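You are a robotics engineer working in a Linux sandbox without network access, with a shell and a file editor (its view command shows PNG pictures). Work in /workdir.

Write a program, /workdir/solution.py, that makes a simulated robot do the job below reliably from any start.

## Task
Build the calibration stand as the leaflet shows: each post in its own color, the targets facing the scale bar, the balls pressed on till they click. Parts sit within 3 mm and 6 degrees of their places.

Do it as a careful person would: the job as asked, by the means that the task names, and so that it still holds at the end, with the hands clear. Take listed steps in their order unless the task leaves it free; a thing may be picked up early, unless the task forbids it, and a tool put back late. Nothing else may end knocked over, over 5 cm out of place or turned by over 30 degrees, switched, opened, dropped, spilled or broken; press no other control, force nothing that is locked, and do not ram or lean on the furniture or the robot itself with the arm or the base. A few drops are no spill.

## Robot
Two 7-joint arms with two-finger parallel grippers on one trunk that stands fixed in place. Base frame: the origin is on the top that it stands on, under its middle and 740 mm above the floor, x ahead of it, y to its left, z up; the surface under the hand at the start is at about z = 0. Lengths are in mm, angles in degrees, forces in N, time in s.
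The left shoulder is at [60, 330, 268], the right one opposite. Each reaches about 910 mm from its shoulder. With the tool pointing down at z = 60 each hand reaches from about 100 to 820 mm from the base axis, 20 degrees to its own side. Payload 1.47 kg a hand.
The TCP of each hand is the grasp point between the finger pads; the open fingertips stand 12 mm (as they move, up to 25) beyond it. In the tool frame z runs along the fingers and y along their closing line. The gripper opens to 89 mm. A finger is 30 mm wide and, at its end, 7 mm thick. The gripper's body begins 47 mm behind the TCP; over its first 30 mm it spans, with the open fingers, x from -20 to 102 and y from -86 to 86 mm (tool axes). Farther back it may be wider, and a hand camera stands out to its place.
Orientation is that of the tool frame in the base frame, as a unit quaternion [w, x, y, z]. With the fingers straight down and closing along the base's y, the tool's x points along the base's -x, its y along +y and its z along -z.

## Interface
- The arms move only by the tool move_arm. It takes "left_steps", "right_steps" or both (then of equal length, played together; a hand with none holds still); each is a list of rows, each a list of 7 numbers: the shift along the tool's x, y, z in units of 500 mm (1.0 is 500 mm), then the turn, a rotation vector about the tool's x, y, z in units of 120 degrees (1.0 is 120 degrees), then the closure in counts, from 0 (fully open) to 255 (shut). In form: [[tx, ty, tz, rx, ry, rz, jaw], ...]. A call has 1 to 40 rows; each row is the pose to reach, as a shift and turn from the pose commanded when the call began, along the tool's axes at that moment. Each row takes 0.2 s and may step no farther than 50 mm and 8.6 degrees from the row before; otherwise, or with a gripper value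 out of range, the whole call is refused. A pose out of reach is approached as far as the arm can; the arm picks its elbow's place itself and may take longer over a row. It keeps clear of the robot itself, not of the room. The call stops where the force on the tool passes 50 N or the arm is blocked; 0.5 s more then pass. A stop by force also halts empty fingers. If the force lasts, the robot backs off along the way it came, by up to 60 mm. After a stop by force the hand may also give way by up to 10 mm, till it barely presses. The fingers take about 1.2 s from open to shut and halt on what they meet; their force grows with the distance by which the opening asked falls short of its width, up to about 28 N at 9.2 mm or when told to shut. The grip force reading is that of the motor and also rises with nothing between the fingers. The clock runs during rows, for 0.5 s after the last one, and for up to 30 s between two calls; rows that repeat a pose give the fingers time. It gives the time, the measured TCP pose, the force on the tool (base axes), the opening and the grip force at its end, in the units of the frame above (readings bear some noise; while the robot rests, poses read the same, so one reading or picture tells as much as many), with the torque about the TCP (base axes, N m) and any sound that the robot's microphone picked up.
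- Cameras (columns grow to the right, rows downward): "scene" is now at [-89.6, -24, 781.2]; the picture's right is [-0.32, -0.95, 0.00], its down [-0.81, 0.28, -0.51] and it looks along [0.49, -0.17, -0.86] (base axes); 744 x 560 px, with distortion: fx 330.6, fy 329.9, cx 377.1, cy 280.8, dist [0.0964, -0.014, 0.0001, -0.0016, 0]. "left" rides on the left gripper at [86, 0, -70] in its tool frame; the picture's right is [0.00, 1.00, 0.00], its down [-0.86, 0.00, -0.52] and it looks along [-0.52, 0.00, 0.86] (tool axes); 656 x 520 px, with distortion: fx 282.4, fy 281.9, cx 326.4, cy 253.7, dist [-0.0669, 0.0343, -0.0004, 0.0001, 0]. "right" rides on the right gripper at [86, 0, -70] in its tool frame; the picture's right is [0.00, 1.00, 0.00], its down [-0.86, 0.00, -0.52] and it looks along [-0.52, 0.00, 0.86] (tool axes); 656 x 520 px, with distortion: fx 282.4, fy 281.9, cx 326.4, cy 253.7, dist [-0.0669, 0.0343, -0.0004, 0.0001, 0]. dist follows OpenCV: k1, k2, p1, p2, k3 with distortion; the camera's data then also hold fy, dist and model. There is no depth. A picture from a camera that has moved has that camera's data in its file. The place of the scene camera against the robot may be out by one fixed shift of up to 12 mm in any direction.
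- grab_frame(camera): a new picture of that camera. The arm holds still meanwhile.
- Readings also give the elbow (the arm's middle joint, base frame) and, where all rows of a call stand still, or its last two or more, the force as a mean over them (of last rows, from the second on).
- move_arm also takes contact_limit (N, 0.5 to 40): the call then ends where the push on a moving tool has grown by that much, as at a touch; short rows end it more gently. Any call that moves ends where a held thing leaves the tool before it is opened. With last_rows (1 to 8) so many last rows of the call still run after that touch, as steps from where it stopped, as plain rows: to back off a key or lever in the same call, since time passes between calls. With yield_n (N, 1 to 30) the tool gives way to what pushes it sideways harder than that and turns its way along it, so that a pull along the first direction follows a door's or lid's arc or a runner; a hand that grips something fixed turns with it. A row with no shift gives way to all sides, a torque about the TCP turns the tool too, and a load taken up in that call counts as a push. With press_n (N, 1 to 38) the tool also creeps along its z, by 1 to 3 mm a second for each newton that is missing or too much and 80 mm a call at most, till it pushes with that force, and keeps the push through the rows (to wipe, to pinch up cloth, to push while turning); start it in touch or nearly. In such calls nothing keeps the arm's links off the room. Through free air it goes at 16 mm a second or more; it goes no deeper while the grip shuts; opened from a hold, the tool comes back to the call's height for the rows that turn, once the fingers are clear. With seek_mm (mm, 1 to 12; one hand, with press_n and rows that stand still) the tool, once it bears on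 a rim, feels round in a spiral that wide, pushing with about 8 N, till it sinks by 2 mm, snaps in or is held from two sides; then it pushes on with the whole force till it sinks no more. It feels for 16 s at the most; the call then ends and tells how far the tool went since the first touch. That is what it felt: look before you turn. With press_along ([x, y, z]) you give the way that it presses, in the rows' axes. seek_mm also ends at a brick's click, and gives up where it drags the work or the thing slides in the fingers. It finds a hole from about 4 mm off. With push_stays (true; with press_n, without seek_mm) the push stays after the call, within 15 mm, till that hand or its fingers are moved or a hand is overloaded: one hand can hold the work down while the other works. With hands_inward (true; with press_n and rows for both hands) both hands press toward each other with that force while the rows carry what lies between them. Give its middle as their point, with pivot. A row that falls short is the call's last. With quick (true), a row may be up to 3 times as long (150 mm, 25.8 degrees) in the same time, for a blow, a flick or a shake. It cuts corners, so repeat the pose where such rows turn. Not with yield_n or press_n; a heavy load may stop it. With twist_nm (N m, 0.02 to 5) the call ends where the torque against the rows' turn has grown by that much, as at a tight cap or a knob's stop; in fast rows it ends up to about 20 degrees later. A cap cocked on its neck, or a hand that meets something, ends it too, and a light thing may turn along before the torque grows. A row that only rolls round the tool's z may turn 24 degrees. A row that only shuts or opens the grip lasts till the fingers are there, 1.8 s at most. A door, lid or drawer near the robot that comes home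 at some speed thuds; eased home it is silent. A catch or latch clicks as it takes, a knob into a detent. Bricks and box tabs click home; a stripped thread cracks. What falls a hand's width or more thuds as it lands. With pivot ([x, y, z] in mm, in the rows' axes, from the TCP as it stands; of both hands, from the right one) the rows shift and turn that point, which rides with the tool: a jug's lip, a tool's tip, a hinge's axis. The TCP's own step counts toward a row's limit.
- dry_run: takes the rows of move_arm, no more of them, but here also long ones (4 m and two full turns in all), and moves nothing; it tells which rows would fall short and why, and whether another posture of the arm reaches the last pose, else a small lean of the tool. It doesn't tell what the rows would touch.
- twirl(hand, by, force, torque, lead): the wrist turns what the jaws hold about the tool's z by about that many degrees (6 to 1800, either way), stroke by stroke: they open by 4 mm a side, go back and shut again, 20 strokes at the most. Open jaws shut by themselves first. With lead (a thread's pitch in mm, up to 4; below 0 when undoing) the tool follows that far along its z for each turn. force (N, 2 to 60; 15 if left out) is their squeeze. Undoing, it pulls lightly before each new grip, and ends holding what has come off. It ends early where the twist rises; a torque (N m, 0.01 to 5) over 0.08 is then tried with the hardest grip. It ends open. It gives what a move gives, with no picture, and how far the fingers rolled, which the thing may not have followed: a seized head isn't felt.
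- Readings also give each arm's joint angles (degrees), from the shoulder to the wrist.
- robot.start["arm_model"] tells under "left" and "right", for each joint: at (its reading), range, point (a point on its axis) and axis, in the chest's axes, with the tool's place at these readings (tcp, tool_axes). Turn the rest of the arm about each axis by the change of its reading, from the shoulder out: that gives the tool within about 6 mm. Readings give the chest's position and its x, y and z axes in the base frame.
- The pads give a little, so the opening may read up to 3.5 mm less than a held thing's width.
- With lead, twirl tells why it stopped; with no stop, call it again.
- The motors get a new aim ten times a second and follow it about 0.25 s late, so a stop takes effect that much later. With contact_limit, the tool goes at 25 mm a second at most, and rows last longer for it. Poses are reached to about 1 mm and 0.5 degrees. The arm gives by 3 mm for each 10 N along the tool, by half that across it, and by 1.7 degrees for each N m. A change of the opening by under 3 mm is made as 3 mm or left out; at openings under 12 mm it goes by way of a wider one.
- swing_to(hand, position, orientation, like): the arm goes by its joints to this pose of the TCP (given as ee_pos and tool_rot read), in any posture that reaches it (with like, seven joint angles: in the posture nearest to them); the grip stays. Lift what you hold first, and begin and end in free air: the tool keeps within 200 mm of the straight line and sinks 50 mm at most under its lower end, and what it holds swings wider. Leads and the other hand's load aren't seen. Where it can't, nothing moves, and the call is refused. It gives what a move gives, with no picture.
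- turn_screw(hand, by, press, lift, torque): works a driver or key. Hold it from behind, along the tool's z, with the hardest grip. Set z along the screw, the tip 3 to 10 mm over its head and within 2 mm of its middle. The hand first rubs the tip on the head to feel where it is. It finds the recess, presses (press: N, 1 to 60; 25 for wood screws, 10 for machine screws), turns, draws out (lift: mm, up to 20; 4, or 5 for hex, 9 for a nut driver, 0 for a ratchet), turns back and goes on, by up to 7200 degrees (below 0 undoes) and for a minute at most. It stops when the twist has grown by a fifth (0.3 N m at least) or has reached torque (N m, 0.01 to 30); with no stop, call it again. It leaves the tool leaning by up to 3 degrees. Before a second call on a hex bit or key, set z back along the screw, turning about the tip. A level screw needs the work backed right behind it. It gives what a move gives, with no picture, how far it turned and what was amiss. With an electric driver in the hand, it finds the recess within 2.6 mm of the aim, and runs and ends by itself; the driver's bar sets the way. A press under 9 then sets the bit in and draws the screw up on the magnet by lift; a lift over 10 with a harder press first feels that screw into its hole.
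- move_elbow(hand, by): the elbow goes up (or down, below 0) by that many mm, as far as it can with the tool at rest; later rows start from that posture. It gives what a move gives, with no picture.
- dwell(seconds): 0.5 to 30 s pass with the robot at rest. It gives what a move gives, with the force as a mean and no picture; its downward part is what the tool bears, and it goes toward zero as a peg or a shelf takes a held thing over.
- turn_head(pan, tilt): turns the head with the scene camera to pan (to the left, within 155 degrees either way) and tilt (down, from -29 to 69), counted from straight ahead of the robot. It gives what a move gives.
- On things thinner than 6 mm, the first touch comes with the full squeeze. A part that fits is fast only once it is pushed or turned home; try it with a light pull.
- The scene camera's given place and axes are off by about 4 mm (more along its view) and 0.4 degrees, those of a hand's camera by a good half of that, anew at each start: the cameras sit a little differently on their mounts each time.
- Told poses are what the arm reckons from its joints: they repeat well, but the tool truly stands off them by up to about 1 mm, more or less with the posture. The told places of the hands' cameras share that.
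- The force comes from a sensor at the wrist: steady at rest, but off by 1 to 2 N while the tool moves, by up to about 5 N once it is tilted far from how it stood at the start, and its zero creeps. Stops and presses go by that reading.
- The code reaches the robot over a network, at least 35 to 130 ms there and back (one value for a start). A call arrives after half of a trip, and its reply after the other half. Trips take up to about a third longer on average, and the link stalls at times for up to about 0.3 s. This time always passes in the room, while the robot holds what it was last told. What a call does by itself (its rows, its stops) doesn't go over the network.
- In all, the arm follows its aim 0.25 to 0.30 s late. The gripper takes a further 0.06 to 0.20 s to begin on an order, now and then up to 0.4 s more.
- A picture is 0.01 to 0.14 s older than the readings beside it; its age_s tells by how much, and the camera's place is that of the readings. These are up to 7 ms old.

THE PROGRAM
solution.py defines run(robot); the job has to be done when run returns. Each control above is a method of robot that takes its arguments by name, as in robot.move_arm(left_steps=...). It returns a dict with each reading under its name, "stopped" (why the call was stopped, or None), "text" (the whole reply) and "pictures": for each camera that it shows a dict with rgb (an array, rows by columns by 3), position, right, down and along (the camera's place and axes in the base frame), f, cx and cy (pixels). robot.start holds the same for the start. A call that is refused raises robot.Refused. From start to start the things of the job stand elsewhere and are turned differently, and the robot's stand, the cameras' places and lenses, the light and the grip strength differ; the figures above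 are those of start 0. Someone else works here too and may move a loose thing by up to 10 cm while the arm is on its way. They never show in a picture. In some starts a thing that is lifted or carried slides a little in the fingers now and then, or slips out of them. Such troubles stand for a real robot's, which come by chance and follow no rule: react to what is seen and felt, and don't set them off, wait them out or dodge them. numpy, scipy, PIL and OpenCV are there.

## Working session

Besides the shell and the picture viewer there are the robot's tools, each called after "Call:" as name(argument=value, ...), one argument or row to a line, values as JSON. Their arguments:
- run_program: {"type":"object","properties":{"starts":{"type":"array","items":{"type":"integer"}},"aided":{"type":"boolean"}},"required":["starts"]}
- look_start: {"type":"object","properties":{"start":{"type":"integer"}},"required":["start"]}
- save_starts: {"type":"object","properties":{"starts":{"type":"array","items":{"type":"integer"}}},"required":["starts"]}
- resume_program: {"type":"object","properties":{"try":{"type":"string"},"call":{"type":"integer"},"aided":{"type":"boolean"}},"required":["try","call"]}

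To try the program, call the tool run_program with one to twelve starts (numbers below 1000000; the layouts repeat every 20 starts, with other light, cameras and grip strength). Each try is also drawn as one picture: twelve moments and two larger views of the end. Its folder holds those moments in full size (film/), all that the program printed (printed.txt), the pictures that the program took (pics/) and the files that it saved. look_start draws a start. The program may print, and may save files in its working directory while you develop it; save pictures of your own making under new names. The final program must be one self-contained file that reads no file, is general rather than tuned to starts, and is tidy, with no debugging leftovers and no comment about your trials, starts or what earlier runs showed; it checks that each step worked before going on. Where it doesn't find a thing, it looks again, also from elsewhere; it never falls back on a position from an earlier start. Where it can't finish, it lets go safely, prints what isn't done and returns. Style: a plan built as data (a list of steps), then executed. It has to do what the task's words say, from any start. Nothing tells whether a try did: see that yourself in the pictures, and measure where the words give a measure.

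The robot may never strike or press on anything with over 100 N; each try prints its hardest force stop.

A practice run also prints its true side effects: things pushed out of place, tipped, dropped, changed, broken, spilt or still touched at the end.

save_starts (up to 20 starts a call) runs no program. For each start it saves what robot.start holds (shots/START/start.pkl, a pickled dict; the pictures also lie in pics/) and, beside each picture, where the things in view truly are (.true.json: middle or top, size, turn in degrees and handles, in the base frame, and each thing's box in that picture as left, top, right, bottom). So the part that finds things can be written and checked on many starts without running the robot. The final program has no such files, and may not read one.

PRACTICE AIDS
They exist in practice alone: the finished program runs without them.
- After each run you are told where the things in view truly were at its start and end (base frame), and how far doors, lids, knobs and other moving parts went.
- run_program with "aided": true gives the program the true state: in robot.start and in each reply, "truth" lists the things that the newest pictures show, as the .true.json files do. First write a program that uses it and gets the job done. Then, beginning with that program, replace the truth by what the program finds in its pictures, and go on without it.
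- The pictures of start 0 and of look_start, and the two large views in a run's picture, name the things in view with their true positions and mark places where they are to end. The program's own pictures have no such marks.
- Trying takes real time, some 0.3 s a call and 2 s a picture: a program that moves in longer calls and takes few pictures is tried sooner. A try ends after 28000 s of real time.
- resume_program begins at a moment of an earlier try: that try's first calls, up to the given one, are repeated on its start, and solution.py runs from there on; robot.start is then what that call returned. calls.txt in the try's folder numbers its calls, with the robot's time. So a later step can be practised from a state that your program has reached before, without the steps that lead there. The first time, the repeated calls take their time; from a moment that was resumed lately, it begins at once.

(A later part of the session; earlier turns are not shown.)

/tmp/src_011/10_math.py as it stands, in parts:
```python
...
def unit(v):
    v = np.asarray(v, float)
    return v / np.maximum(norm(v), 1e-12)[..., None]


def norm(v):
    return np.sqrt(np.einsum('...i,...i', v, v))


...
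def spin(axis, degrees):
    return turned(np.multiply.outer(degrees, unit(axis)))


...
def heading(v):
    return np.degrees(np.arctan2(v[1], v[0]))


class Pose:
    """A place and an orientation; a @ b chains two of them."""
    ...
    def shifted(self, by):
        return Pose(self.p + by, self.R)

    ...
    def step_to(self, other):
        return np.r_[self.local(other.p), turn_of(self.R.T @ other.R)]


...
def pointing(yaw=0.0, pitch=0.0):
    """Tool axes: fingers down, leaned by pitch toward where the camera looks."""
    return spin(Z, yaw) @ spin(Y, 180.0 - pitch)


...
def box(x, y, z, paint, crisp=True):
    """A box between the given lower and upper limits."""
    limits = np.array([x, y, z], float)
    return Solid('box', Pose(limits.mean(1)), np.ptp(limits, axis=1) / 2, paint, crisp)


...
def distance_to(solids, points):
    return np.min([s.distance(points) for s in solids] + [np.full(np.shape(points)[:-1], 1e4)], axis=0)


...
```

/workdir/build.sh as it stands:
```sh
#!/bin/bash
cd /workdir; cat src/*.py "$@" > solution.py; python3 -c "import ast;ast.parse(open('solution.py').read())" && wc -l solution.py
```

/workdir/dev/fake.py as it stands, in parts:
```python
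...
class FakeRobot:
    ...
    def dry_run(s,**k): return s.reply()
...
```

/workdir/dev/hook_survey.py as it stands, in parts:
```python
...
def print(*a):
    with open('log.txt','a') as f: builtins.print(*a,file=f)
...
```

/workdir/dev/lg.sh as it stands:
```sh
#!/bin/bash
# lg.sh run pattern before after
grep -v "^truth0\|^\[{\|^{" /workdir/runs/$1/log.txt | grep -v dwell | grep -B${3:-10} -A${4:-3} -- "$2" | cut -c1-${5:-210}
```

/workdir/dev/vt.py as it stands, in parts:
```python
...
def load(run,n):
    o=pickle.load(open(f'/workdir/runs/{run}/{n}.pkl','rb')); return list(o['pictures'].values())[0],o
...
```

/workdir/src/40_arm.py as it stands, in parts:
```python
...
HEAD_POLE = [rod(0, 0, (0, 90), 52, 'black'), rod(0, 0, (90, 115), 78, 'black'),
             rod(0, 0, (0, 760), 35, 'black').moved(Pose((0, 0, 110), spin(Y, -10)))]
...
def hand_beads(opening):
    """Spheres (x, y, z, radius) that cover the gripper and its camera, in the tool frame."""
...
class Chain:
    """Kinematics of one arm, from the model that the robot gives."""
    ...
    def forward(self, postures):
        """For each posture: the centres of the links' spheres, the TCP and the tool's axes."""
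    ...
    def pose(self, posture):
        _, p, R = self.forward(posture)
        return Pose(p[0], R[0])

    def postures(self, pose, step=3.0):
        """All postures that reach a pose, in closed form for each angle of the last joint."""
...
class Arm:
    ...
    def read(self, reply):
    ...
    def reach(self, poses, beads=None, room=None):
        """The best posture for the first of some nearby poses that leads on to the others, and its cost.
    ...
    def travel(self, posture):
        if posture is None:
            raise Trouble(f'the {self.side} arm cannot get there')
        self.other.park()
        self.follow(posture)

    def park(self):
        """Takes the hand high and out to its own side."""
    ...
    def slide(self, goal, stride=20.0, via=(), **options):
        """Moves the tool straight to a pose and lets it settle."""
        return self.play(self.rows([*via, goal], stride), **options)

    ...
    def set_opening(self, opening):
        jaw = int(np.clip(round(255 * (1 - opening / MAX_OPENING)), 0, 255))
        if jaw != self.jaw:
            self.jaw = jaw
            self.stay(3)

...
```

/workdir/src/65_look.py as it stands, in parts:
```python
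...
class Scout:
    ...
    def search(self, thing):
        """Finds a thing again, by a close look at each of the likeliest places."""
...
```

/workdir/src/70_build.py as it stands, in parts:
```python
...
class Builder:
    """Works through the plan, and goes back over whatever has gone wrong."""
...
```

```bash
cd /workdir && cat > dev/hook_probe.py <<'EOF'


import pickle,re
def note(*a): pass
def run(robot):
    b=Builder(robot); L,R=b.arms; b.world.unseen=[box((230, 800), (-900, 900), (0, 200), 'wood')]
    for arm in b.arms: arm.slide(arm.pose.shifted(max(0, 340 - arm.pose.p[2]) * Z), 40, contact_limit=15)
    R.park(); L.park(); out=[]
    print(R.posture,L.posture)
    def dry(arm,poses,opening):
        jaw=int(round(255*(1-opening/88.9)))
        rows=[[*(arm.pose.step_to(p)/np.repeat([500,120],3)).tolist(),jaw] for p in poses]
        try: t=robot.dry_run(**{arm.side+'_steps':rows})['text']
        except robot.Refused as e: t='REFUSED '+str(e)
        out.append(dict(side=arm.side,poses=[(p.p,p.R) for p in poses],opening=opening,real_opening=arm.opening,text=t,q=arm.posture,other=arm.other.posture))
    for yaw in (0,-90,180,90):
        L.set_opening(30)
        L.travel(L.reach([Pose((330,-100,330),pointing(yaw)),Pose((250,-200,200),pointing(yaw))])[0])
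        for name,c,heads in (('base',np.array([60,-330,0]),(0,30,60)),('pole',np.array([0,0,0]),(0,-40))):
            for z in (25,80,150,220,300):
                for h in heads:
                    d=spin(Z,h)@X; Rm=pointing(yaw)
                    dry(L,[Pose(c+d*280+z*Z,Rm)]+[Pose(c+d*r+z*Z,Rm) for r in range(240,30,-10)],30)
    pickle.dump(out,open('probe.pkl','wb'))
EOF
./build.sh dev/hook_probe.py
```

```text
2101 solution.py
```

Call:
run_program(
  starts=[17],
)

```text
start 17: the program ran to its end; ended at 51 s after 116 calls; force stops 0; side effects: none; picture: runs/013_start17/film.png
truly, at the start (base frame, mm): blue post middle [280.0, 315.0, 64.0], turned -90.0 degrees; red post middle [280.0, 255.0, 49.0], turned -90.0 degrees; yellow post middle [280.0, 195.0, 79.0], turned -90.0 degrees; checkered target middle [210.0, 295.0, 43.0], turned -90.0 degrees; checkered target middle [210.0, 215.0, 43.0], turned -90.0 degrees; scale bar middle [222.0, -299.0, 6.0], turned -79.0 degrees; white ball middle [63.0, -151.0, 24.0], turned -17.0 degrees; white ball middle [93.0, -219.0, 24.0], turned 109.0 degrees; white ball middle [300.0, -186.0, 33.0], turned 74.0 degrees; leaflet middle [556.0, -11.0, 133.0], turned -71.0 degrees; camera lens middle [590.0, 580.0, 40.0], turned -90.0 degrees; calibration plate middle [225.0, 0.0, 20.0], turned -90.0 degrees
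truly, at the end (base frame, mm): blue post middle [280.0, 315.0, 64.0], turned -90.0 degrees; red post middle [280.0, 255.0, 49.0], turned -90.0 degrees; yellow post middle [280.0, 195.0, 79.0], turned -90.0 degrees; checkered target middle [210.0, 295.0, 43.0], turned -90.0 degrees; checkered target middle [210.0, 215.0, 43.0], turned -90.0 degrees; scale bar middle [222.0, -299.0, 6.0], turned -79.0 degrees; white ball middle [63.0, -151.0, 24.0], turned -17.0 degrees; white ball middle [93.0, -219.0, 24.0], turned 109.0 degrees; white ball middle [300.0, -186.0, 33.0], turned 74.0 degrees; leaflet middle [556.0, -11.0, 133.0], turned -71.0 degrees; calibration plate middle [225.0, 0.0, 20.0], turned -90.0 degrees
[-58.9 -25.5  -0.6 113.1   0.   92.4 -59.4] [-51.  -25.8  -6.1 113.2  -2.8  92.4 -56.6]
```

```bash
cd /workdir && cat > dev/t_probe.py <<'EOF'
exec(open('/workdir/dev/lib.py').read())
import re
D=pickle.load(open(f'/workdir/runs/{sys.argv[1]}/probe.pkl','rb')); S=pickle.load(open('/workdir/shots/17/start.pkl','rb'))
ch={h:Chain(S['arm_model'][h],np.array(S['chest position'])) for h in('left','right')}
print(D[0]['text'])
for d in D:
    m=re.search(r'\(row (\d+): ([^;]*); short by ([\d.]+) mm and ([\d.]+)',d['text']); P=[Pose(*p) for p in d['poses']]
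    if not m: print('   ',P[0].p.round(),d['text'][:80]); continue
    i=int(m.group(1))-1; p=P[i].shifted(unit(P[i-1].p-P[i].p)*float(m.group(3))) if i else P[0]
    oc=ch['right'].forward(d['other'])[0][0]; hb=hand_beads(d['real_opening']); c=p(hb[:,:3])
    G=norm(c[:,None]-oc)-hb[:,3][:,None]-ch['right'].radii; k=np.unravel_index(G.argmin(),G.shape)
    gp=distance_to(HEAD_POLE,c)-hb[:,3]
    print(f"yaw{heading(-p.R[:,0]):5.0f} row{i+1:3d} {p.p.round()} {m.group(2)[14:]:22s} {m.group(3):>5s}/{m.group(4):4s} other {G.min():4.0f} bead{hb[k[0]].round()} link{ch['right'].links[k[1]]} | pole {gp.min():4.0f} {hb[gp.argmin()].round()}")
EOF
python3 dev/t_probe.py 013_start17 | cut -c1-170
```

```text
left hand would fall short: row 8, 9, 10, 11, 12, 13, 14, 15, 16, 17, 18, 19, 20, 21, 22 (row 8: the arm would meet the robot's body; short by 10.0 mm and 0.0 degrees; no
yaw   -0 row  8 [ 250. -330.   25.] meet the robot's body   10.0/0.0  other   32 bead[ 91.   0. -77.  19.] link0 | pole  269 [ 91.   0. -77.  19.]
yaw   -0 row  9 [ 214. -241.   25.] meet the other arm       8.0/0.0  other   42 bead[ 91.   0. -77.  19.] link0 | pole  174 [ 91.   0. -77.  19.]
yaw   -0 row 10 [ 145. -184.   25.] meet the other arm       9.0/0.0  other   59 bead[   0.  -14. -135.   37.] link1 | pole   94 [ 91.   0. -77.  19.]
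yaw   -0 row  8 [ 250. -330.   80.] meet the robot's body   10.0/0.0  other   34 bead[ 91.   0. -77.  19.] link0 | pole  272 [ 91.   0. -77.  19.]
yaw   -0 row  9 [ 216. -240.   80.] meet the other arm      10.0/0.0  other   23 bead[   0.  -14. -135.   37.] link1 | pole  178 [ 91.   0. -77.  19.]
yaw   -0 row  9 [ 150. -174.   80.] meet the other arm      10.0/0.0  other   32 bead[   0.  -14. -135.   37.] link1 | pole   95 [ 91.   0. -77.  19.]
yaw   -0 row  5 [ 276. -330.  150.] meet the other arm       6.0/0.0  other   17 bead[ 91.   0. -77.  19.] link1 | pole  302 [ 91.   0. -77.  19.]
yaw   -0 row  6 [ 238. -227.  150.] meet the other arm       6.0/0.0  other   10 bead[ 91.   0. -77.  19.] link1 | pole  204 [ 91.   0. -77.  19.]
yaw   -0 row  9 [ 151. -172.  150.] meet the other arm      12.0/0.0  other   10 bead[   0.  -14. -135.   37.] link1 | pole  125 [14. 22. 24.  1.]
yaw   -0 row  1 [ 340. -330.  220.] etched                  32.0/0.0  other   64 bead[ 91.   0. -77.  19.] link1 | pole  363 [ 91.   0. -77.  19.]
yaw   -0 row  3 [ 264. -212.  220.] meet the other arm       6.0/0.0  other   14 bead[ 91.   0. -77.  19.] link1 | pole  240 [ 91.   0. -77.  19.]
yaw   -0 row  8 [ 156. -165.  220.] meet the other arm      11.0/0.0  other    1 bead[   0.  -14. -135.   37.] link1 | pole  137 [ 91.   0. -77.  19.]
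yaw   -0 row  1 [ 340. -330.  300.] etched                  63.0/0.0  other   93 bead[ 91.   0. -77.  19.] link1 | pole  386 [ 91.   0. -77.  19.]
yaw   -0 row  4 [ 254. -218.  300.] meet the other arm       4.0/0.0  other   -2 bead[ 91.   0. -77.  19.] link1 | pole  247 [ 91.   0. -77.  19.]
yaw   -0 row  7 [ 159. -159.  300.] meet the other arm       7.0/0.0  other    3 bead[   2.  -22. -100.   30.] link1 | pole  141 [ 91.   0. -77.  19.]
yaw   -0 row 14 [130.   0.  25.] meet the robot's body   10.0/0.0  other  212 bead[   0.  -14. -135.   37.] link1 | pole  -31 [ 91.   0. -77.  19.]
yaw   -0 row 19 [ 64. -53.  25.] meet the robot's body   13.0/0.0  other  172 bead[  0. -46. -45.  12.] link0 | pole  -31 [ 91.   0. -77.  19.]
yaw   -0 row 16 [110.   0.  80.] meet the robot's body   10.0/0.0  other  192 bead[   0.  -14. -135.   37.] link1 | pole  -27 [ 91.   0. -77.  19.]
yaw   -0 row 21 [ 45. -38.  80.] meet the robot's body    9.0/0.0  other  168 bead[   0.  -14. -135.   37.] link1 | pole  -21 [ -5.  25. -19.  12.]
yaw   -0 row 18 [ 93.   0. 150.] meet the robot's body   13.0/0.0  other  163 bead[   0.  -14. -135.   37.] link1 | pole  -32 [ 91.   0. -77.  19.]
yaw   -0 row 21 [ 41. -35. 150.] meet the robot's body    4.0/0.0  other  140 bead[   0.  -14. -135.   37.] link1 | pole  -10 [  65.    0. -100.   10.]
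yaw   -0 row 19 [ 75.   0. 220.] meet the robot's body    5.0/0.0  other  145 bead[   0.  -14. -135.   37.] link1 | pole  -37 [ 91.   0. -77.  19.]
yaw   -0 row 21 [ 41. -35. 220.] meet the robot's body    4.0/0.0  other  119 bead[   0.  -14. -135.   37.] link1 | pole  -16 [ 91.   0. -77.  19.]
yaw   -0 row 21 [ 54.   0. 300.] meet the robot's body    4.0/0.0  other  145 bead[  0. -46. -45.  12.] link1 | pole  -44 [ 91.   0. -77.  19.]
yaw   -0 row 22 [ 41. -34. 300.] meet the robot's body   13.0/0.0  other  117 bead[  0. -46. -45.  12.] link1 | pole  -20 [ 91.   0. -77.  19.]
yaw  -90 row  8 [ 249. -330.   25.] meet the other arm       9.0/0.0  other   74 bead[   0.  -14. -135.   37.] link1 | pole  248 [ 91.   0. -77.  19.]
yaw  -90 row  9 [ 213. -242.   25.] meet the other arm       7.0/0.0  other   53 bead[   0.  -14. -135.   37.] link1 | pole  164 [ 91.   0. -77.  19.]
yaw  -90 row 10 [ 145. -183.   25.] meet the other arm      10.0/0.0  other   68 bead[   0.  -14. -135.   37.] link1 | pole   75 [ 91.   0. -77.  19.]
yaw  -90 row  7 [ 260. -330.   80.] meet the other arm      10.0/0.0  other   51 bead[   0.  -14. -135.   37.] link1 | pole  259 [ 91.   0. -77.  19.]
yaw  -90 row  9 [ 216. -240.   80.] meet the other arm      10.0/0.0  other   17 bead[   0.  -14. -135.   37.] link1 | pole  170 [ 91.   0. -77.  19.]
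yaw  -90 row  9 [ 151. -173.   80.] meet the other arm      11.0/0.0  other   44 bead[   0.  -14. -135.   37.] link1 | pole   84 [ 91.   0. -77.  19.]
yaw  -90 row  1 [ 340. -330.  150.] etched                   7.0/0.0  other  117 bead[   2.  -22. -100.   30.] link1 | pole  337 [ 91.   0. -77.  19.]
yaw  -90 row  8 [ 222. -236.  150.] meet the other arm       7.0/0.0  other   11 bead[   0.  -14. -135.   37.] link1 | pole  199 [ 91.   0. -77.  19.]
yaw  -90 row  9 [ 151. -172.  150.] meet the other arm      12.0/0.0  other   20 bead[   0.  -14. -135.   37.] link1 | pole  126 [ 14. -22.  24.   1.]
yaw  -90 row  1 [ 340. -330.  220.] etched                  32.0/0.0  other  111 bead[  0. -46. -45.  12.] link1 | pole  365 [ 91.   0. -77.  19.]
yaw  -90 row  7 [ 229. -232.  220.] meet the other arm       5.0/0.0  other   17 bead[  0. -46. -45.  12.] link1 | pole  236 [ 14. -22.  24.   1.]
yaw  -90 row  7 [ 158. -160.  220.] meet the other arm       6.0/0.0  other   10 bead[   0.  -14. -135.   37.] link1 | pole  145 [ 14. -22.  24.   1.]
yaw  -90 row  1 [ 340. -330.  300.] etched                  63.0/0.0  other  128 bead[  0. -46. -45.  12.] link1 | pole  396 [ 91.   0. -77.  19.]
yaw  -90 row  8 [ 227. -234.  300.] meet the other arm      13.0/0.0  other   15 bead[  0. -46. -45.  12.] link1 | pole  251 [ 91.   0. -77.  19.]
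yaw  -90 row  8 [ 155. -166.  300.] meet the other arm       9.0/0.0  other    5 bead[   2.  -22. -100.   30.] link1 | pole  158 [ 91.   0. -77.  19.]
yaw  -90 row 17 [101.   0.  25.] meet the robot's body   11.0/0.0  other  225 bead[   0.   14. -135.   37.] link1 | pole  -27 [  3. -28. -68.  24.]
yaw  -90 row 18 [ 67. -57.  25.] meet the robot's body    8.0/0.0  other  178 bead[   0.   14. -135.   37.] link1 | pole  -27 [  3. -28. -68.  24.]
yaw  -90 row 19 [80.  0. 80.] meet the robot's body   10.0/0.0  other  206 bead[   0.   14. -135.   37.] link1 | pole  -21 [ -5. -25. -19.  12.]
yaw  -90 row 16 [ 81. -68.  80.]  end (1 is at the shoulder)   6.0/0.0  other  143 bead[   0.   14. -135.   37.] link1 | pole  -10 [  0. -39. -31.  12.]
yaw  -90 row 21 [ 61.   0. 150.] meet the robot's body   11.0/0.0  other  177 bead[   0.   14. -135.   37.] link1 | pole  -17 [  0. -46. -45.  12.]
yaw  -90 row 22 [ 38. -32. 150.] meet the robot's body   10.0/0.0  other  152 bead[   0.   14. -135.   37.] link1 | pole  -18 [  3. -28. -68.  24.]
    [280.   0. 220.] every row is in reach
    [ 214. -180.  220.] every row is in reach
    [280.   0. 300.] every row is in reach
    [ 214. -180.  300.] every row is in reach
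yaw  180 row 10 [ 230. -330.   25.] meet the other arm      10.0/0.0  other   67 bead[   0.  -14. -135.   37.] link1 | pole  276 [  0. -46. -45.  12.]
yaw  180 row  9 [ 214. -241.   25.] meet the other arm       8.0/0.0  other   58 bead[   0.   14. -135.   37.] link1 | pole  200 [   2.  -22. -100.   30.]
yaw  180 row 10 [ 145. -184.   25.] meet the other arm       9.0/0.0  other   59 bead[   0.   14. -135.   37.] link1 | pole  111 [   2.  -22. -100.   30.]
yaw  180 row 10 [ 230. -330.   80.] meet the other arm      10.0/0.0  other   34 bead[   0.  -14. -135.   37.] link1 | pole  276 [  0. -46. -45.  12.]
yaw  180 row  9 [ 216. -240.   80.] meet the other arm      10.0/0.0  other   23 bead[   0.   14. -135.   37.] link1 | pole  201 [  0. -46. -45.  12.]
yaw  180 row  9 [ 150. -174.   80.] meet the other arm      10.0/0.0  other   32 bead[   0.   14. -135.   37.] link1 | pole  108 [  0. -46. -45.  12.]
yaw  180 row  1 [ 340. -330.  150.] etched                   7.0/0.0  other  129 bead[   0.  -14. -135.   37.] link1 | pole  362 [  0. -46. -45.  12.]
yaw  180 row  7 [ 229. -232.  150.] meet the other arm       5.0/0.0  other   24 bead[   0.   14. -135.   37.] link1 | pole  219 [  0. -39. -31.  12.]
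yaw  180 row  8 [ 155. -166.  150.] meet the other arm       9.0/0.0  other   17 bead[   0.   14. -135.   37.] link1 | pole  123 [-14. -22.  24.   1.]
yaw  180 row  1 [ 340. -330.  220.] etched                  32.0/0.0  other  143 bead[   2.  -22. -100.   30.] link1 | pole  378 [-14. -22.  24.   1.]
yaw  180 row  7 [ 232. -230.  220.] meet the other arm       9.0/0.0  other   38 bead[   0.   14. -135.   37.] link1 | pole  237 [-14. -22.  24.   1.]
yaw  180 row  8 [ 155. -166.  220.] meet the other arm       9.0/0.0  other   -0 bead[   0.   14. -135.   37.] link1 | pole  147 [-14. -22.  24.   1.]
yaw  180 row  1 [ 340. -330.  300.] etched                  63.0/0.0  other  149 bead[-14. -22.  24.   1.] link1 | pole  403 [-14. -22.  24.   1.]
yaw  180 row  9 [ 214. -241.  300.] meet the other arm       8.0/0.0  other   26 bead[-14.  22.  24.   1.] link1 | pole  271 [-14. -22.  24.   1.]
yaw  180 row  8 [ 156. -165.  300.] meet the other arm      11.0/0.0  other   -0 bead[   2.   22. -100.   30.] link1 | pole  180 [  0. -46. -45.  12.]
yaw  180 row 20 [73.  0. 25.] meet the robot's body   13.0/0.0  other  218 bead[   0.   14. -135.   37.] link1 | pole  -26 [  3.   0. -68.  24.]
yaw  180 row 18 [ 64. -54.  25.] meet the robot's body    4.0/0.0  other  171 bead[  0.  46. -45.  12.] link0 | pole  -27 [  3. -28. -68.  24.]
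yaw  180 row 21 [59.  0. 80.] meet the robot's body    9.0/0.0  other  198 bead[   0.   14. -135.   37.] link1 | pole  -21 [ -5. -25. -19.  12.]
yaw  180 row 21 [ 46. -39.  80.] meet the robot's body   10.0/0.0  other  168 bead[   0.   14. -135.   37.] link1 | pole  -21 [ -5. -25. -19.  12.]
    [280.   0. 150.] every row is in reach
yaw  180 row 22 [ 37. -31. 150.] meet the robot's body    8.0/0.0  other  145 bead[   0.   14. -135.   37.] link1 | pole  -10 [-14. -22.  24.   1.]
    [280.   0. 220.] every row is in reach
    [ 214. -180.  220.] every row is in reach
    [280.   0. 300.] every row is in reach
    [ 214. -180.  300.] every row is in reach
yaw   90 row 10 [ 230. -330.   25.] meet the other arm      10.0/0.0  other   62 bead[   0.   14. -135.   37.] link1 | pole  283 [   0.   14. -135.   37.]
yaw   90 row  9 [ 212. -242.   25.] meet the other arm       6.0/0.0  other   53 bead[   0.   14. -135.   37.] link1 | pole  202 [   2.   22. -100.   30.]
yaw   90 row 10 [ 145. -183.   25.] meet the other arm      10.0/0.0  other   35 bead[ 91.   0. -77.  19.] link0 | pole  114 [   2.   22. -100.   30.]
yaw   90 row 10 [ 230. -330.   80.] meet the other arm      10.0/0.0  other   27 bead[   0.   14. -135.   37.] link1 | pole  288 [  0.  46. -45.  12.]
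yaw   90 row  9 [ 218. -239.   80.] meet the other arm      12.0/0.0  other   19 bead[   0.   14. -135.   37.] link1 | pole  205 [  0.  46. -45.  12.]
yaw   90 row  9 [ 150. -174.   80.] meet the other arm      10.0/0.0  other   43 bead[   0.   14. -135.   37.] link1 | pole  113 [  0.  46. -45.  12.]
yaw   90 row  1 [ 340. -330.  150.] etched                   7.0/0.0  other  118 bead[   2.   22. -100.   30.] link1 | pole  361 [  0.  46. -45.  12.]
yaw   90 row  8 [ 227. -234.  150.] meet the other arm      13.0/0.0  other   16 bead[   2.   22. -100.   30.] link1 | pole  220 [  0.  39. -31.  12.]
yaw   90 row  5 [ 170. -139.  150.] meet the other arm      10.0/0.0  other   15 bead[ 91.   0. -77.  19.] link1 | pole  116 [-14.  22.  24.   1.]
yaw   90 row  1 [ 340. -330.  220.] etched                  32.0/0.0  other  111 bead[  0.  46. -45.  12.] link1 | pole  378 [-14.  22.  24.   1.]
yaw   90 row  7 [ 229. -232.  220.] meet the other arm       5.0/0.0  other   17 bead[  0.  46. -45.  12.] link1 | pole  236 [-14.  22.  24.   1.]
yaw   90 row  3 [ 179. -124.  220.] meet the other arm       8.0/0.0  other   16 bead[ 91.   0. -77.  19.] link1 | pole  139 [-14.  22.  24.   1.]
yaw   90 row  1 [ 340. -330.  300.] etched                  63.0/0.0  other  128 bead[  0.  46. -45.  12.] link1 | pole  403 [-14.  22.  24.   1.]
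yaw   90 row  7 [ 228. -233.  300.] meet the other arm       4.0/0.0  other   16 bead[  0.  46. -45.  12.] link1 | pole  274 [  0.  46. -45.  12.]
yaw   90 row  5 [ 168. -143.  300.] meet the other arm       6.0/0.0  other   -0 bead[ 91.   0. -77.  19.] link1 | pole  168 [  0.  46. -45.  12.]
yaw   90 row 17 [100.   0.  25.] meet the robot's body   10.0/0.0  other  175 bead[ 91.   0. -77.  19.] link0 | pole  -27 [  3.  28. -68.  24.]
yaw   90 row 18 [ 67. -56.  25.] meet the robot's body    7.0/0.0  other  116 bead[ 91.   0. -77.  19.] link0 | pole  -27 [  3.  28. -68.  24.]
yaw   90 row 19 [79.  0. 80.] meet the robot's body    9.0/0.0  other  168 bead[ 91.   0. -77.  19.] link1 | pole  -21 [ -5.  25. -19.  12.]
yaw   90 row 21 [ 47. -40.  80.] meet the robot's body   12.0/0.0  other  134 bead[ 91.   0. -77.  19.] link0 | pole  -21 [ -5.  25. -19.  12.]
yaw   90 row 21 [ 61.   0. 150.] meet the robot's body   11.0/0.0  other  143 bead[ 91.   0. -77.  19.] link1 | pole  -17 [  0.  46. -45.  12.]
yaw   90 row  3 [ 184. -154.  150.] meet the other arm      10.0/0.0  other   14 bead[ 91.   0. -77.  19.] link1 | pole  136 [-14.  22.  24.   1.]
    [280.   0. 220.] every row is in reach
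yaw   90 row  2 [ 195. -163.  220.] meet the other arm      14.0/0.0  other   11 bead[ 91.   0. -77.  19.] link1 | pole  170 [-14.  22.  24.   1.]
    [280.   0. 300.] every row is in reach
yaw   90 row  5 [ 167. -140.  300.] meet the other arm       8.0/0.0  other   -1 bead[ 91.   0. -77.  19.] link1 | pole  166 [  0.  46. -45.  12.]
```

```bash
cd /workdir && cat > dev/hook_probe.py <<'EOF'


import pickle,re
def note(*a): pass
def run(robot):
    b=Builder(robot); L,R=b.arms; b.world.unseen=[box((230, 800), (-900, 900), (0, 200), 'wood')]
    for arm in b.arms: arm.slide(arm.pose.shifted(max(0, 340 - arm.pose.p[2]) * Z), 40, contact_limit=15)
    R.park(); L.park(); out=[]; c=np.array([60,-330,0])
    def dry(arm,poses,opening,tag):
        jaw=int(round(255*(1-opening/88.9)))
        rows=[[*(arm.pose.step_to(p)/np.repeat([500,120],3)).tolist(),jaw] for p in poses]
        try: t=robot.dry_run(**{arm.side+'_steps':rows})['text']
        except robot.Refused as e: t='REFUSED '+str(e)
        out.append(dict(side=arm.side,tag=tag,poses=[(p.p,p.R) for p in poses],opening=opening,real_opening=arm.opening,text=t,q=arm.posture,other=arm.other.posture))
    def lean(h,yaw,tilt):
        d=spin(Z,h)@X; return d,spin(np.cross(Z,d),tilt)@pointing(h+yaw)
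    for arm,heads in ((L,(0,20,45,70,90)),(R,(0,20,45,70,90))):
        for h in heads:
            d,Rm=lean(h,180,45)
            arm.set_opening(34)
            q=arm.reach([Pose(c+d*200+330*Z,Rm),Pose(c+d*160+150*Z,Rm)])[0]
            if q is None: print('no',arm.side,h); continue
            try: arm.travel(q)
            except Trouble as e: print(arm.side,h,e); continue
            for z in (25,60,100,150):
                dry(arm,[Pose(c+d*190+z*Z,Rm)]+[Pose(c+d*r+z*Z,Rm) for r in range(170,30,-5)],34,('tip',h))
    R.park(); L.park()
    for rest in ((230,-620,400),(180,-800,400),(-60,-720,400),(420,-640,400)):
        L.park(); R.rest=None
        R.rest=min((R.reach([Pose(rest,pointing(yaw))]) for yaw in (90,135,180,45)),key=lambda o:o[1])[0]
        R.park(); print(rest,R.posture)
        L.travel(L.reach([Pose((330,-100,330),pointing(180)),Pose((250,-200,200),pointing(180))])[0])
        for z in (25,150,300):
            for h in (0,30,60,85):
                d=spin(Z,h)@X; Rm=pointing(180)
                dry(L,[Pose(c+d*225+z*Z,Rm)]+[Pose(c+d*r+z*Z,Rm) for r in range(220,30,-5)],34,(rest,h))
    pickle.dump(out,open('probe.pkl','wb'))
EOF
./build.sh dev/hook_probe.py
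cat > dev/t_probe2.py <<'EOF'
exec(open('/workdir/dev/lib.py').read())
import re
D=pickle.load(open(f'/workdir/runs/{sys.argv[1]}/probe.pkl','rb')); rows={}
for d in D:
    m=re.search(r'\(row (\d+): ([^;]*); short by ([\d.]+) mm and ([\d.]+)',d['text']); P=[Pose(*p) for p in d['poses']]
    key=(d['side'],d['tag'])
    if not m: rows.setdefault(key,[]).append(d['text'][:12]); continue
    i=int(m.group(1))-1; p=P[i].shifted(unit(P[i-1].p-P[i].p)*float(m.group(3))) if i else P[0]
    rows.setdefault(key,[]).append(f"z{p.p[2]:.0f}:r{norm(p.p[:2]-(60,-330)):.0f}{'*'*(i==0)} {m.group(2)[-9:]}")
for k,v in rows.items(): print(k,*v,sep=' | ')
EOF
```

```text
2114 solution.py
```

Call:
run_program(
  starts=[17],
)

```text
start 17: the program ran to its end; ended at 112 s after 105 calls; force stops 0; side effects: none; picture: runs/014_start17/film.png
truly, at the start (base frame, mm): blue post middle [280.0, 315.0, 64.0], turned -90.0 degrees; red post middle [280.0, 255.0, 49.0], turned -90.0 degrees; yellow post middle [280.0, 195.0, 79.0], turned -90.0 degrees; checkered target middle [210.0, 295.0, 43.0], turned -90.0 degrees; checkered target middle [210.0, 215.0, 43.0], turned -90.0 degrees; scale bar middle [222.0, -299.0, 6.0], turned -79.0 degrees; white ball middle [63.0, -151.0, 24.0], turned -17.0 degrees; white ball middle [93.0, -219.0, 24.0], turned 109.0 degrees; white ball middle [300.0, -186.0, 33.0], turned 74.0 degrees; leaflet middle [556.0, -11.0, 133.0], turned -71.0 degrees; camera lens middle [590.0, 580.0, 40.0], turned -90.0 degrees; calibration plate middle [225.0, 0.0, 20.0], turned -90.0 degrees
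truly, at the end (base frame, mm): blue post middle [280.0, 315.0, 64.0], turned -90.0 degrees; red post middle [280.0, 255.0, 49.0], turned -90.0 degrees; yellow post middle [280.0, 195.0, 79.0], turned -90.0 degrees; checkered target middle [210.0, 295.0, 43.0], turned -90.0 degrees; checkered target middle [210.0, 215.0, 43.0], turned -90.0 degrees; scale bar middle [222.0, -299.0, 6.0], turned -79.0 degrees; white ball middle [63.0, -151.0, 24.0], turned -17.0 degrees; white ball middle [93.0, -219.0, 24.0], turned 109.0 degrees; white ball middle [300.0, -186.0, 33.0], turned 74.0 degrees; leaflet middle [556.0, -11.0, 133.0], turned -71.0 degrees; calibration plate middle [225.0, 0.0, 20.0], turned -90.0 degrees; range finder case middle [590.0, -550.0, 33.0], turned -85.0 degrees
no left 0
no left 20
no left 45
no left 90
no right 0
no right 20
no right 45
no right 90
(230, -620, 400) [-5.910e+01 -2.570e+01 -4.000e-01  1.133e+02 -1.000e-01  9.220e+01
 -5.940e+01]
(180, -800, 400) [-83.7   3.2   8.6  84.9  -0.8  92.  -75.1]
(-60, -720, 400) [-1.066e+02 -1.190e+01 -3.000e-01  1.012e+02 -1.000e-01  9.070e+01
 -6.180e+01]
(420, -640, 400) [  6.9   2.1 -48.9  87.    1.7  91.7 -42. ]
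```

```bash
cd /workdir && python3 dev/t_probe2.py 014_start17 | cut -c1-170; dev/lg.sh 012_start41 "TROUBLE the left arm has no clear" 22 1 170 | grep -v "picture"
```

```text
('left', ('tip', 70)) | z25:r86 ot's body | z60:r101 ot's body | z100:r97 ot's body | z150:r90 ot's body
('right', ('tip', 70)) | z25:r87 ot's body | z60:r102 ot's body | z100:r99 ot's body | z150:r91 ot's body
('left', ((230, -620, 400), 0)) | z25:r170 other arm | z150:r174 other arm | z300:r225* stretched
('left', ((230, -620, 400), 30)) | z25:r176 other arm | z150:r194 other arm | z300:r175 other arm
('left', ((230, -620, 400), 60)) | z25:r170 other arm | z150:r190 other arm | z300:r192 other arm
('left', ((230, -620, 400), 85)) | z25:r148 other arm | z150:r188 other arm | z300:r212 other arm
('left', ((180, -800, 400), 0)) | z25:r180 other arm | z150:r195 other arm | z300:r225* stretched
('left', ((180, -800, 400), 30)) | z25:r155 other arm | z150:r165 other arm | z300:r164 other arm
('left', ((180, -800, 400), 60)) | z25:r135 ot's body | z150:r125 other arm | z300:r152 other arm
('left', ((180, -800, 400), 85)) | z25:r135 ot's body | z150:r137 other arm | z300:r112 other arm
('left', ((-60, -720, 400), 0)) | z25:r174 other arm | z150:r194 other arm | z300:r225* stretched
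('left', ((-60, -720, 400), 30)) | z25:r126 other arm | z150:r164 other arm | z300:r172 other arm
('left', ((-60, -720, 400), 60)) | z25:r137 ot's body | z150:r131 other arm | z300:r163 other arm
('left', ((-60, -720, 400), 85)) | z25:r137 ot's body | z150:r137 other arm | z300:r144 other arm
('left', ((420, -640, 400), 0)) | z25:r129 other arm | z150:r129 other arm | z300:r225* stretched
('left', ((420, -640, 400), 30)) | z25:r121 ot's body | z150:r132 other arm | z300:r141 other arm
('left', ((420, -640, 400), 60)) | z25:r137 other arm | z150:r157 other arm | z300:r161 other arm
('left', ((420, -640, 400), 85)) | z25:r171 other arm | z150:r191 other arm | z300:r197 other arm
sight ball #310 [ 360.5 -135.3  146.7] z[-0.03 -0.02  1.  ] yaw-150.0 seen 89 share 0.98   moved [ 0.7  0.2 -0.6] [-0.2 -0.7 -0. ]
detour ball left [180.7  81.5  28. ] z[-0.01 -0.83 -0.56] yaw-90.9 [445.8 440.8  31.8] z[-0.2  -0.1  -0.98] yaw-9.9 bal21 
 [311] t549 move_ l  [229.7, 620.0, 400.0] F [-0.2, 0.1, 0.0] op 53.6   
 [312] t552 swing r  [229.6, -620.3, 400.2] F [0.7, 0.1, 0.1] op 54.5 off1  
 [314] t556 swing l  [476.9, 238.7, 497.8] F [1.1, 0.9, -1.4] op 53.6 off4  
 [315] t559 swing l  [180.4, 81.1, 128.1] F [0.4, 0.6, -0.6] op 53.6 off2  
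 [316] t560 swing l  [180.3, 81.8, 92.8] F [0.1, 0.2, -0.8] op 53.6 off1  
sight ball #318 [180.   71.4  17.7] z[-0.17  0.69 -0.7 ] yaw94.2 seen 93 share 1.00   moved [-0.5 -0.4  0. ] [ 0.  0. -0.]
 [320] t564 move_ l {'contact_limit': 12} [180.2, 81.1, 73.5] F [0.1, 0.3, -0.9] op 53.6   
 [321] t566 move_ l {'contact_limit': 8} [180.8, 80.3, 28.7] F [0.1, 0.4, -0.5] op 53.6   
 [322] t568 move_ l  [180.7, 80.4, 28.7] F [0.1, 0.5, -0.2] op 36.9   
sight ball #323 [180.4  71.   18. ] z[-0.17  0.7  -0.7 ] yaw93.5 seen 108 share 0.87   moved [ 0.5 -0.4  0.2] [ 0.   0.  -0.7]
 [324] t571 move_ l  [181.0, 80.9, 93.3] F [0.1, 0.4, -1.1] op 36.9   
 [325] t572 swing l  [260.6, 124.3, 90.8] F [0.1, 0.1, -1.2] op 36.9 off4  
 [326] t574 swing l  [333.6, 178.7, 103.4] F [0.5, -0.1, -1.3] op 36.9 off5  
 [327] t575 swing l  [397.4, 238.5, 132.1] F [0.8, -0.1, -0.9] op 36.9 off1  
 [328] t576 swing l  [448.6, 295.6, 174.6] F [0.7, 0.0, -0.8] op 36.9 off3  
 [329] t577 swing l  [489.5, 343.0, 226.0] F [0.8, 0.2, -1.0] op 36.9 off3  
REFUSED swing_to it found no way there; nothing moved 
REFUSED swing_to it found no way there; nothing moved 
TROUBLE the left arm has no clear way 
 [332] t579 move_ l {'contact_limit': 10} [489.5, 342.6, 255.5] F [0.7, 0.3, -1.3] op 36.9   
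```

```bash
cd /workdir && cat > dev/t_probe3.py <<'EOF'
exec(open('/workdir/dev/lib.py').read())
import re
S=pickle.load(open('/workdir/shots/17/start.pkl','rb')); ch={h:Chain(S['arm_model'][h],np.array(S['chest position'])) for h in('left','right')}
res={'other':[],'body':[]}
for run in ('013_start17','014_start17'):
  for d in pickle.load(open(f'/workdir/runs/{run}/probe.pkl','rb')):
    m=re.search(r'\(row (\d+): ([^;]*); short by ([\d.]+) mm and ([\d.]+)',d['text']); P=[Pose(*p) for p in d['poses']]
    if not m or m.group(1)=='1' or 'meet' not in m.group(2): continue
    i=int(m.group(1))-1; p=P[i].shifted(unit(P[i-1].p-P[i].p)*float(m.group(3)))
    c=ch[d['side']]; o=ch['left' if d['side']=='right' else 'right']; Q=c.postures(p,1.0)
    if not len(Q) or norm(p.p[:2])<140: continue
    q=Q[norm(Q-d['q']).argmin()]; hb=hand_beads(d['real_opening']); cs=c.forward(q)[0][0]; k=c.links>=4
    pts=np.vstack([cs[k],p(hb[:,:3])]); rad=np.r_[c.radii[k],hb[:,3]]; ln=np.r_[c.links[k],[7]*len(hb)]
    oc=o.forward(d['other'])[0][0]; G=norm(pts[:,None]-oc)-rad[:,None]-o.radii; a,b=np.unravel_index(G.argmin(),G.shape)
    if 'other' in m.group(2): res['other'].append((round(G.min()),int(ln[a]),int(o.links[b])))
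    else: res['body'].append(round((norm(pts[:,:2]-(60,-330))-rad)[pts[:,2]<300].min()))
print(sorted(res['other'])); print(sorted(res['body']))
EOF
python3 dev/t_probe3.py
```

```text
[(-6, 5, 1), (-6, 5, 1), (-6, 5, 1), (-4, 5, 1), (-2, 5, 1), (-2, 5, 1), (-2, 7, 1), (-1, 7, 1), (0, 5, 1), (0, 5, 1), (0, 7, 1), (0, 7, 1), (0, 7, 1), (1, 5, 1), (1, 7, 1), (1, 7, 1), (3, 5, 1), (3, 5, 1), (3, 5, 1), (3, 7, 1), (4, 5, 1), (4, 5, 1), (4, 5, 1), (4, 7, 1), (5, 5, 1), (5, 5, 1), (5, 5, 1), (5, 5, 1), (5, 7, 1), (6, 5, 1), (6, 5, 1), (6, 7, 1), (7, 5, 1), (7, 5, 1), (8, 5, 1), (8, 7, 1), (10, 5, 1), (10, 5, 1), (10, 5, 1), (10, 5, 1), (10, 5, 1), (10, 5, 1), (10, 5, 1), (10, 5, 1), (10, 7, 1), (10, 7, 1), (11, 7, 1), (11, 7, 1), (12, 5, 1), (12, 5, 1), (12, 5, 1), (12, 5, 1), (12, 5, 1), (12, 7, 1), (13, 5, 1), (13, 7, 1), (13, 7, 2), (14, 5, 1), (14, 7, 1), (14, 7, 1), (15, 7, 1), (15, 7, 1), (16, 5, 1), (16, 7, 1), (16, 7, 1), (16, 7, 1), (16, 7, 1), (17, 7, 1), (17, 7, 1), (17, 7, 1), (18, 7, 1), (21, 5, 1), (21, 7, 1), (22, 5, 1), (22, 5, 2), (23, 7, 1), (23, 7, 1), (24, 7, 1), (24, 7, 1), (25, 5, 1), (25, 7, 1), (26, 7, 1), (27, 5, 1), (28, 5, 1), (31, 7, 0), (32, 5, 0), (34, 7, 2), (38, 5, 2), (38, 7, 1)]
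[61, 62, 65, 66, 71, 73, 75, 75, 76, 77, 78, 80, 80, 84, 86]
```

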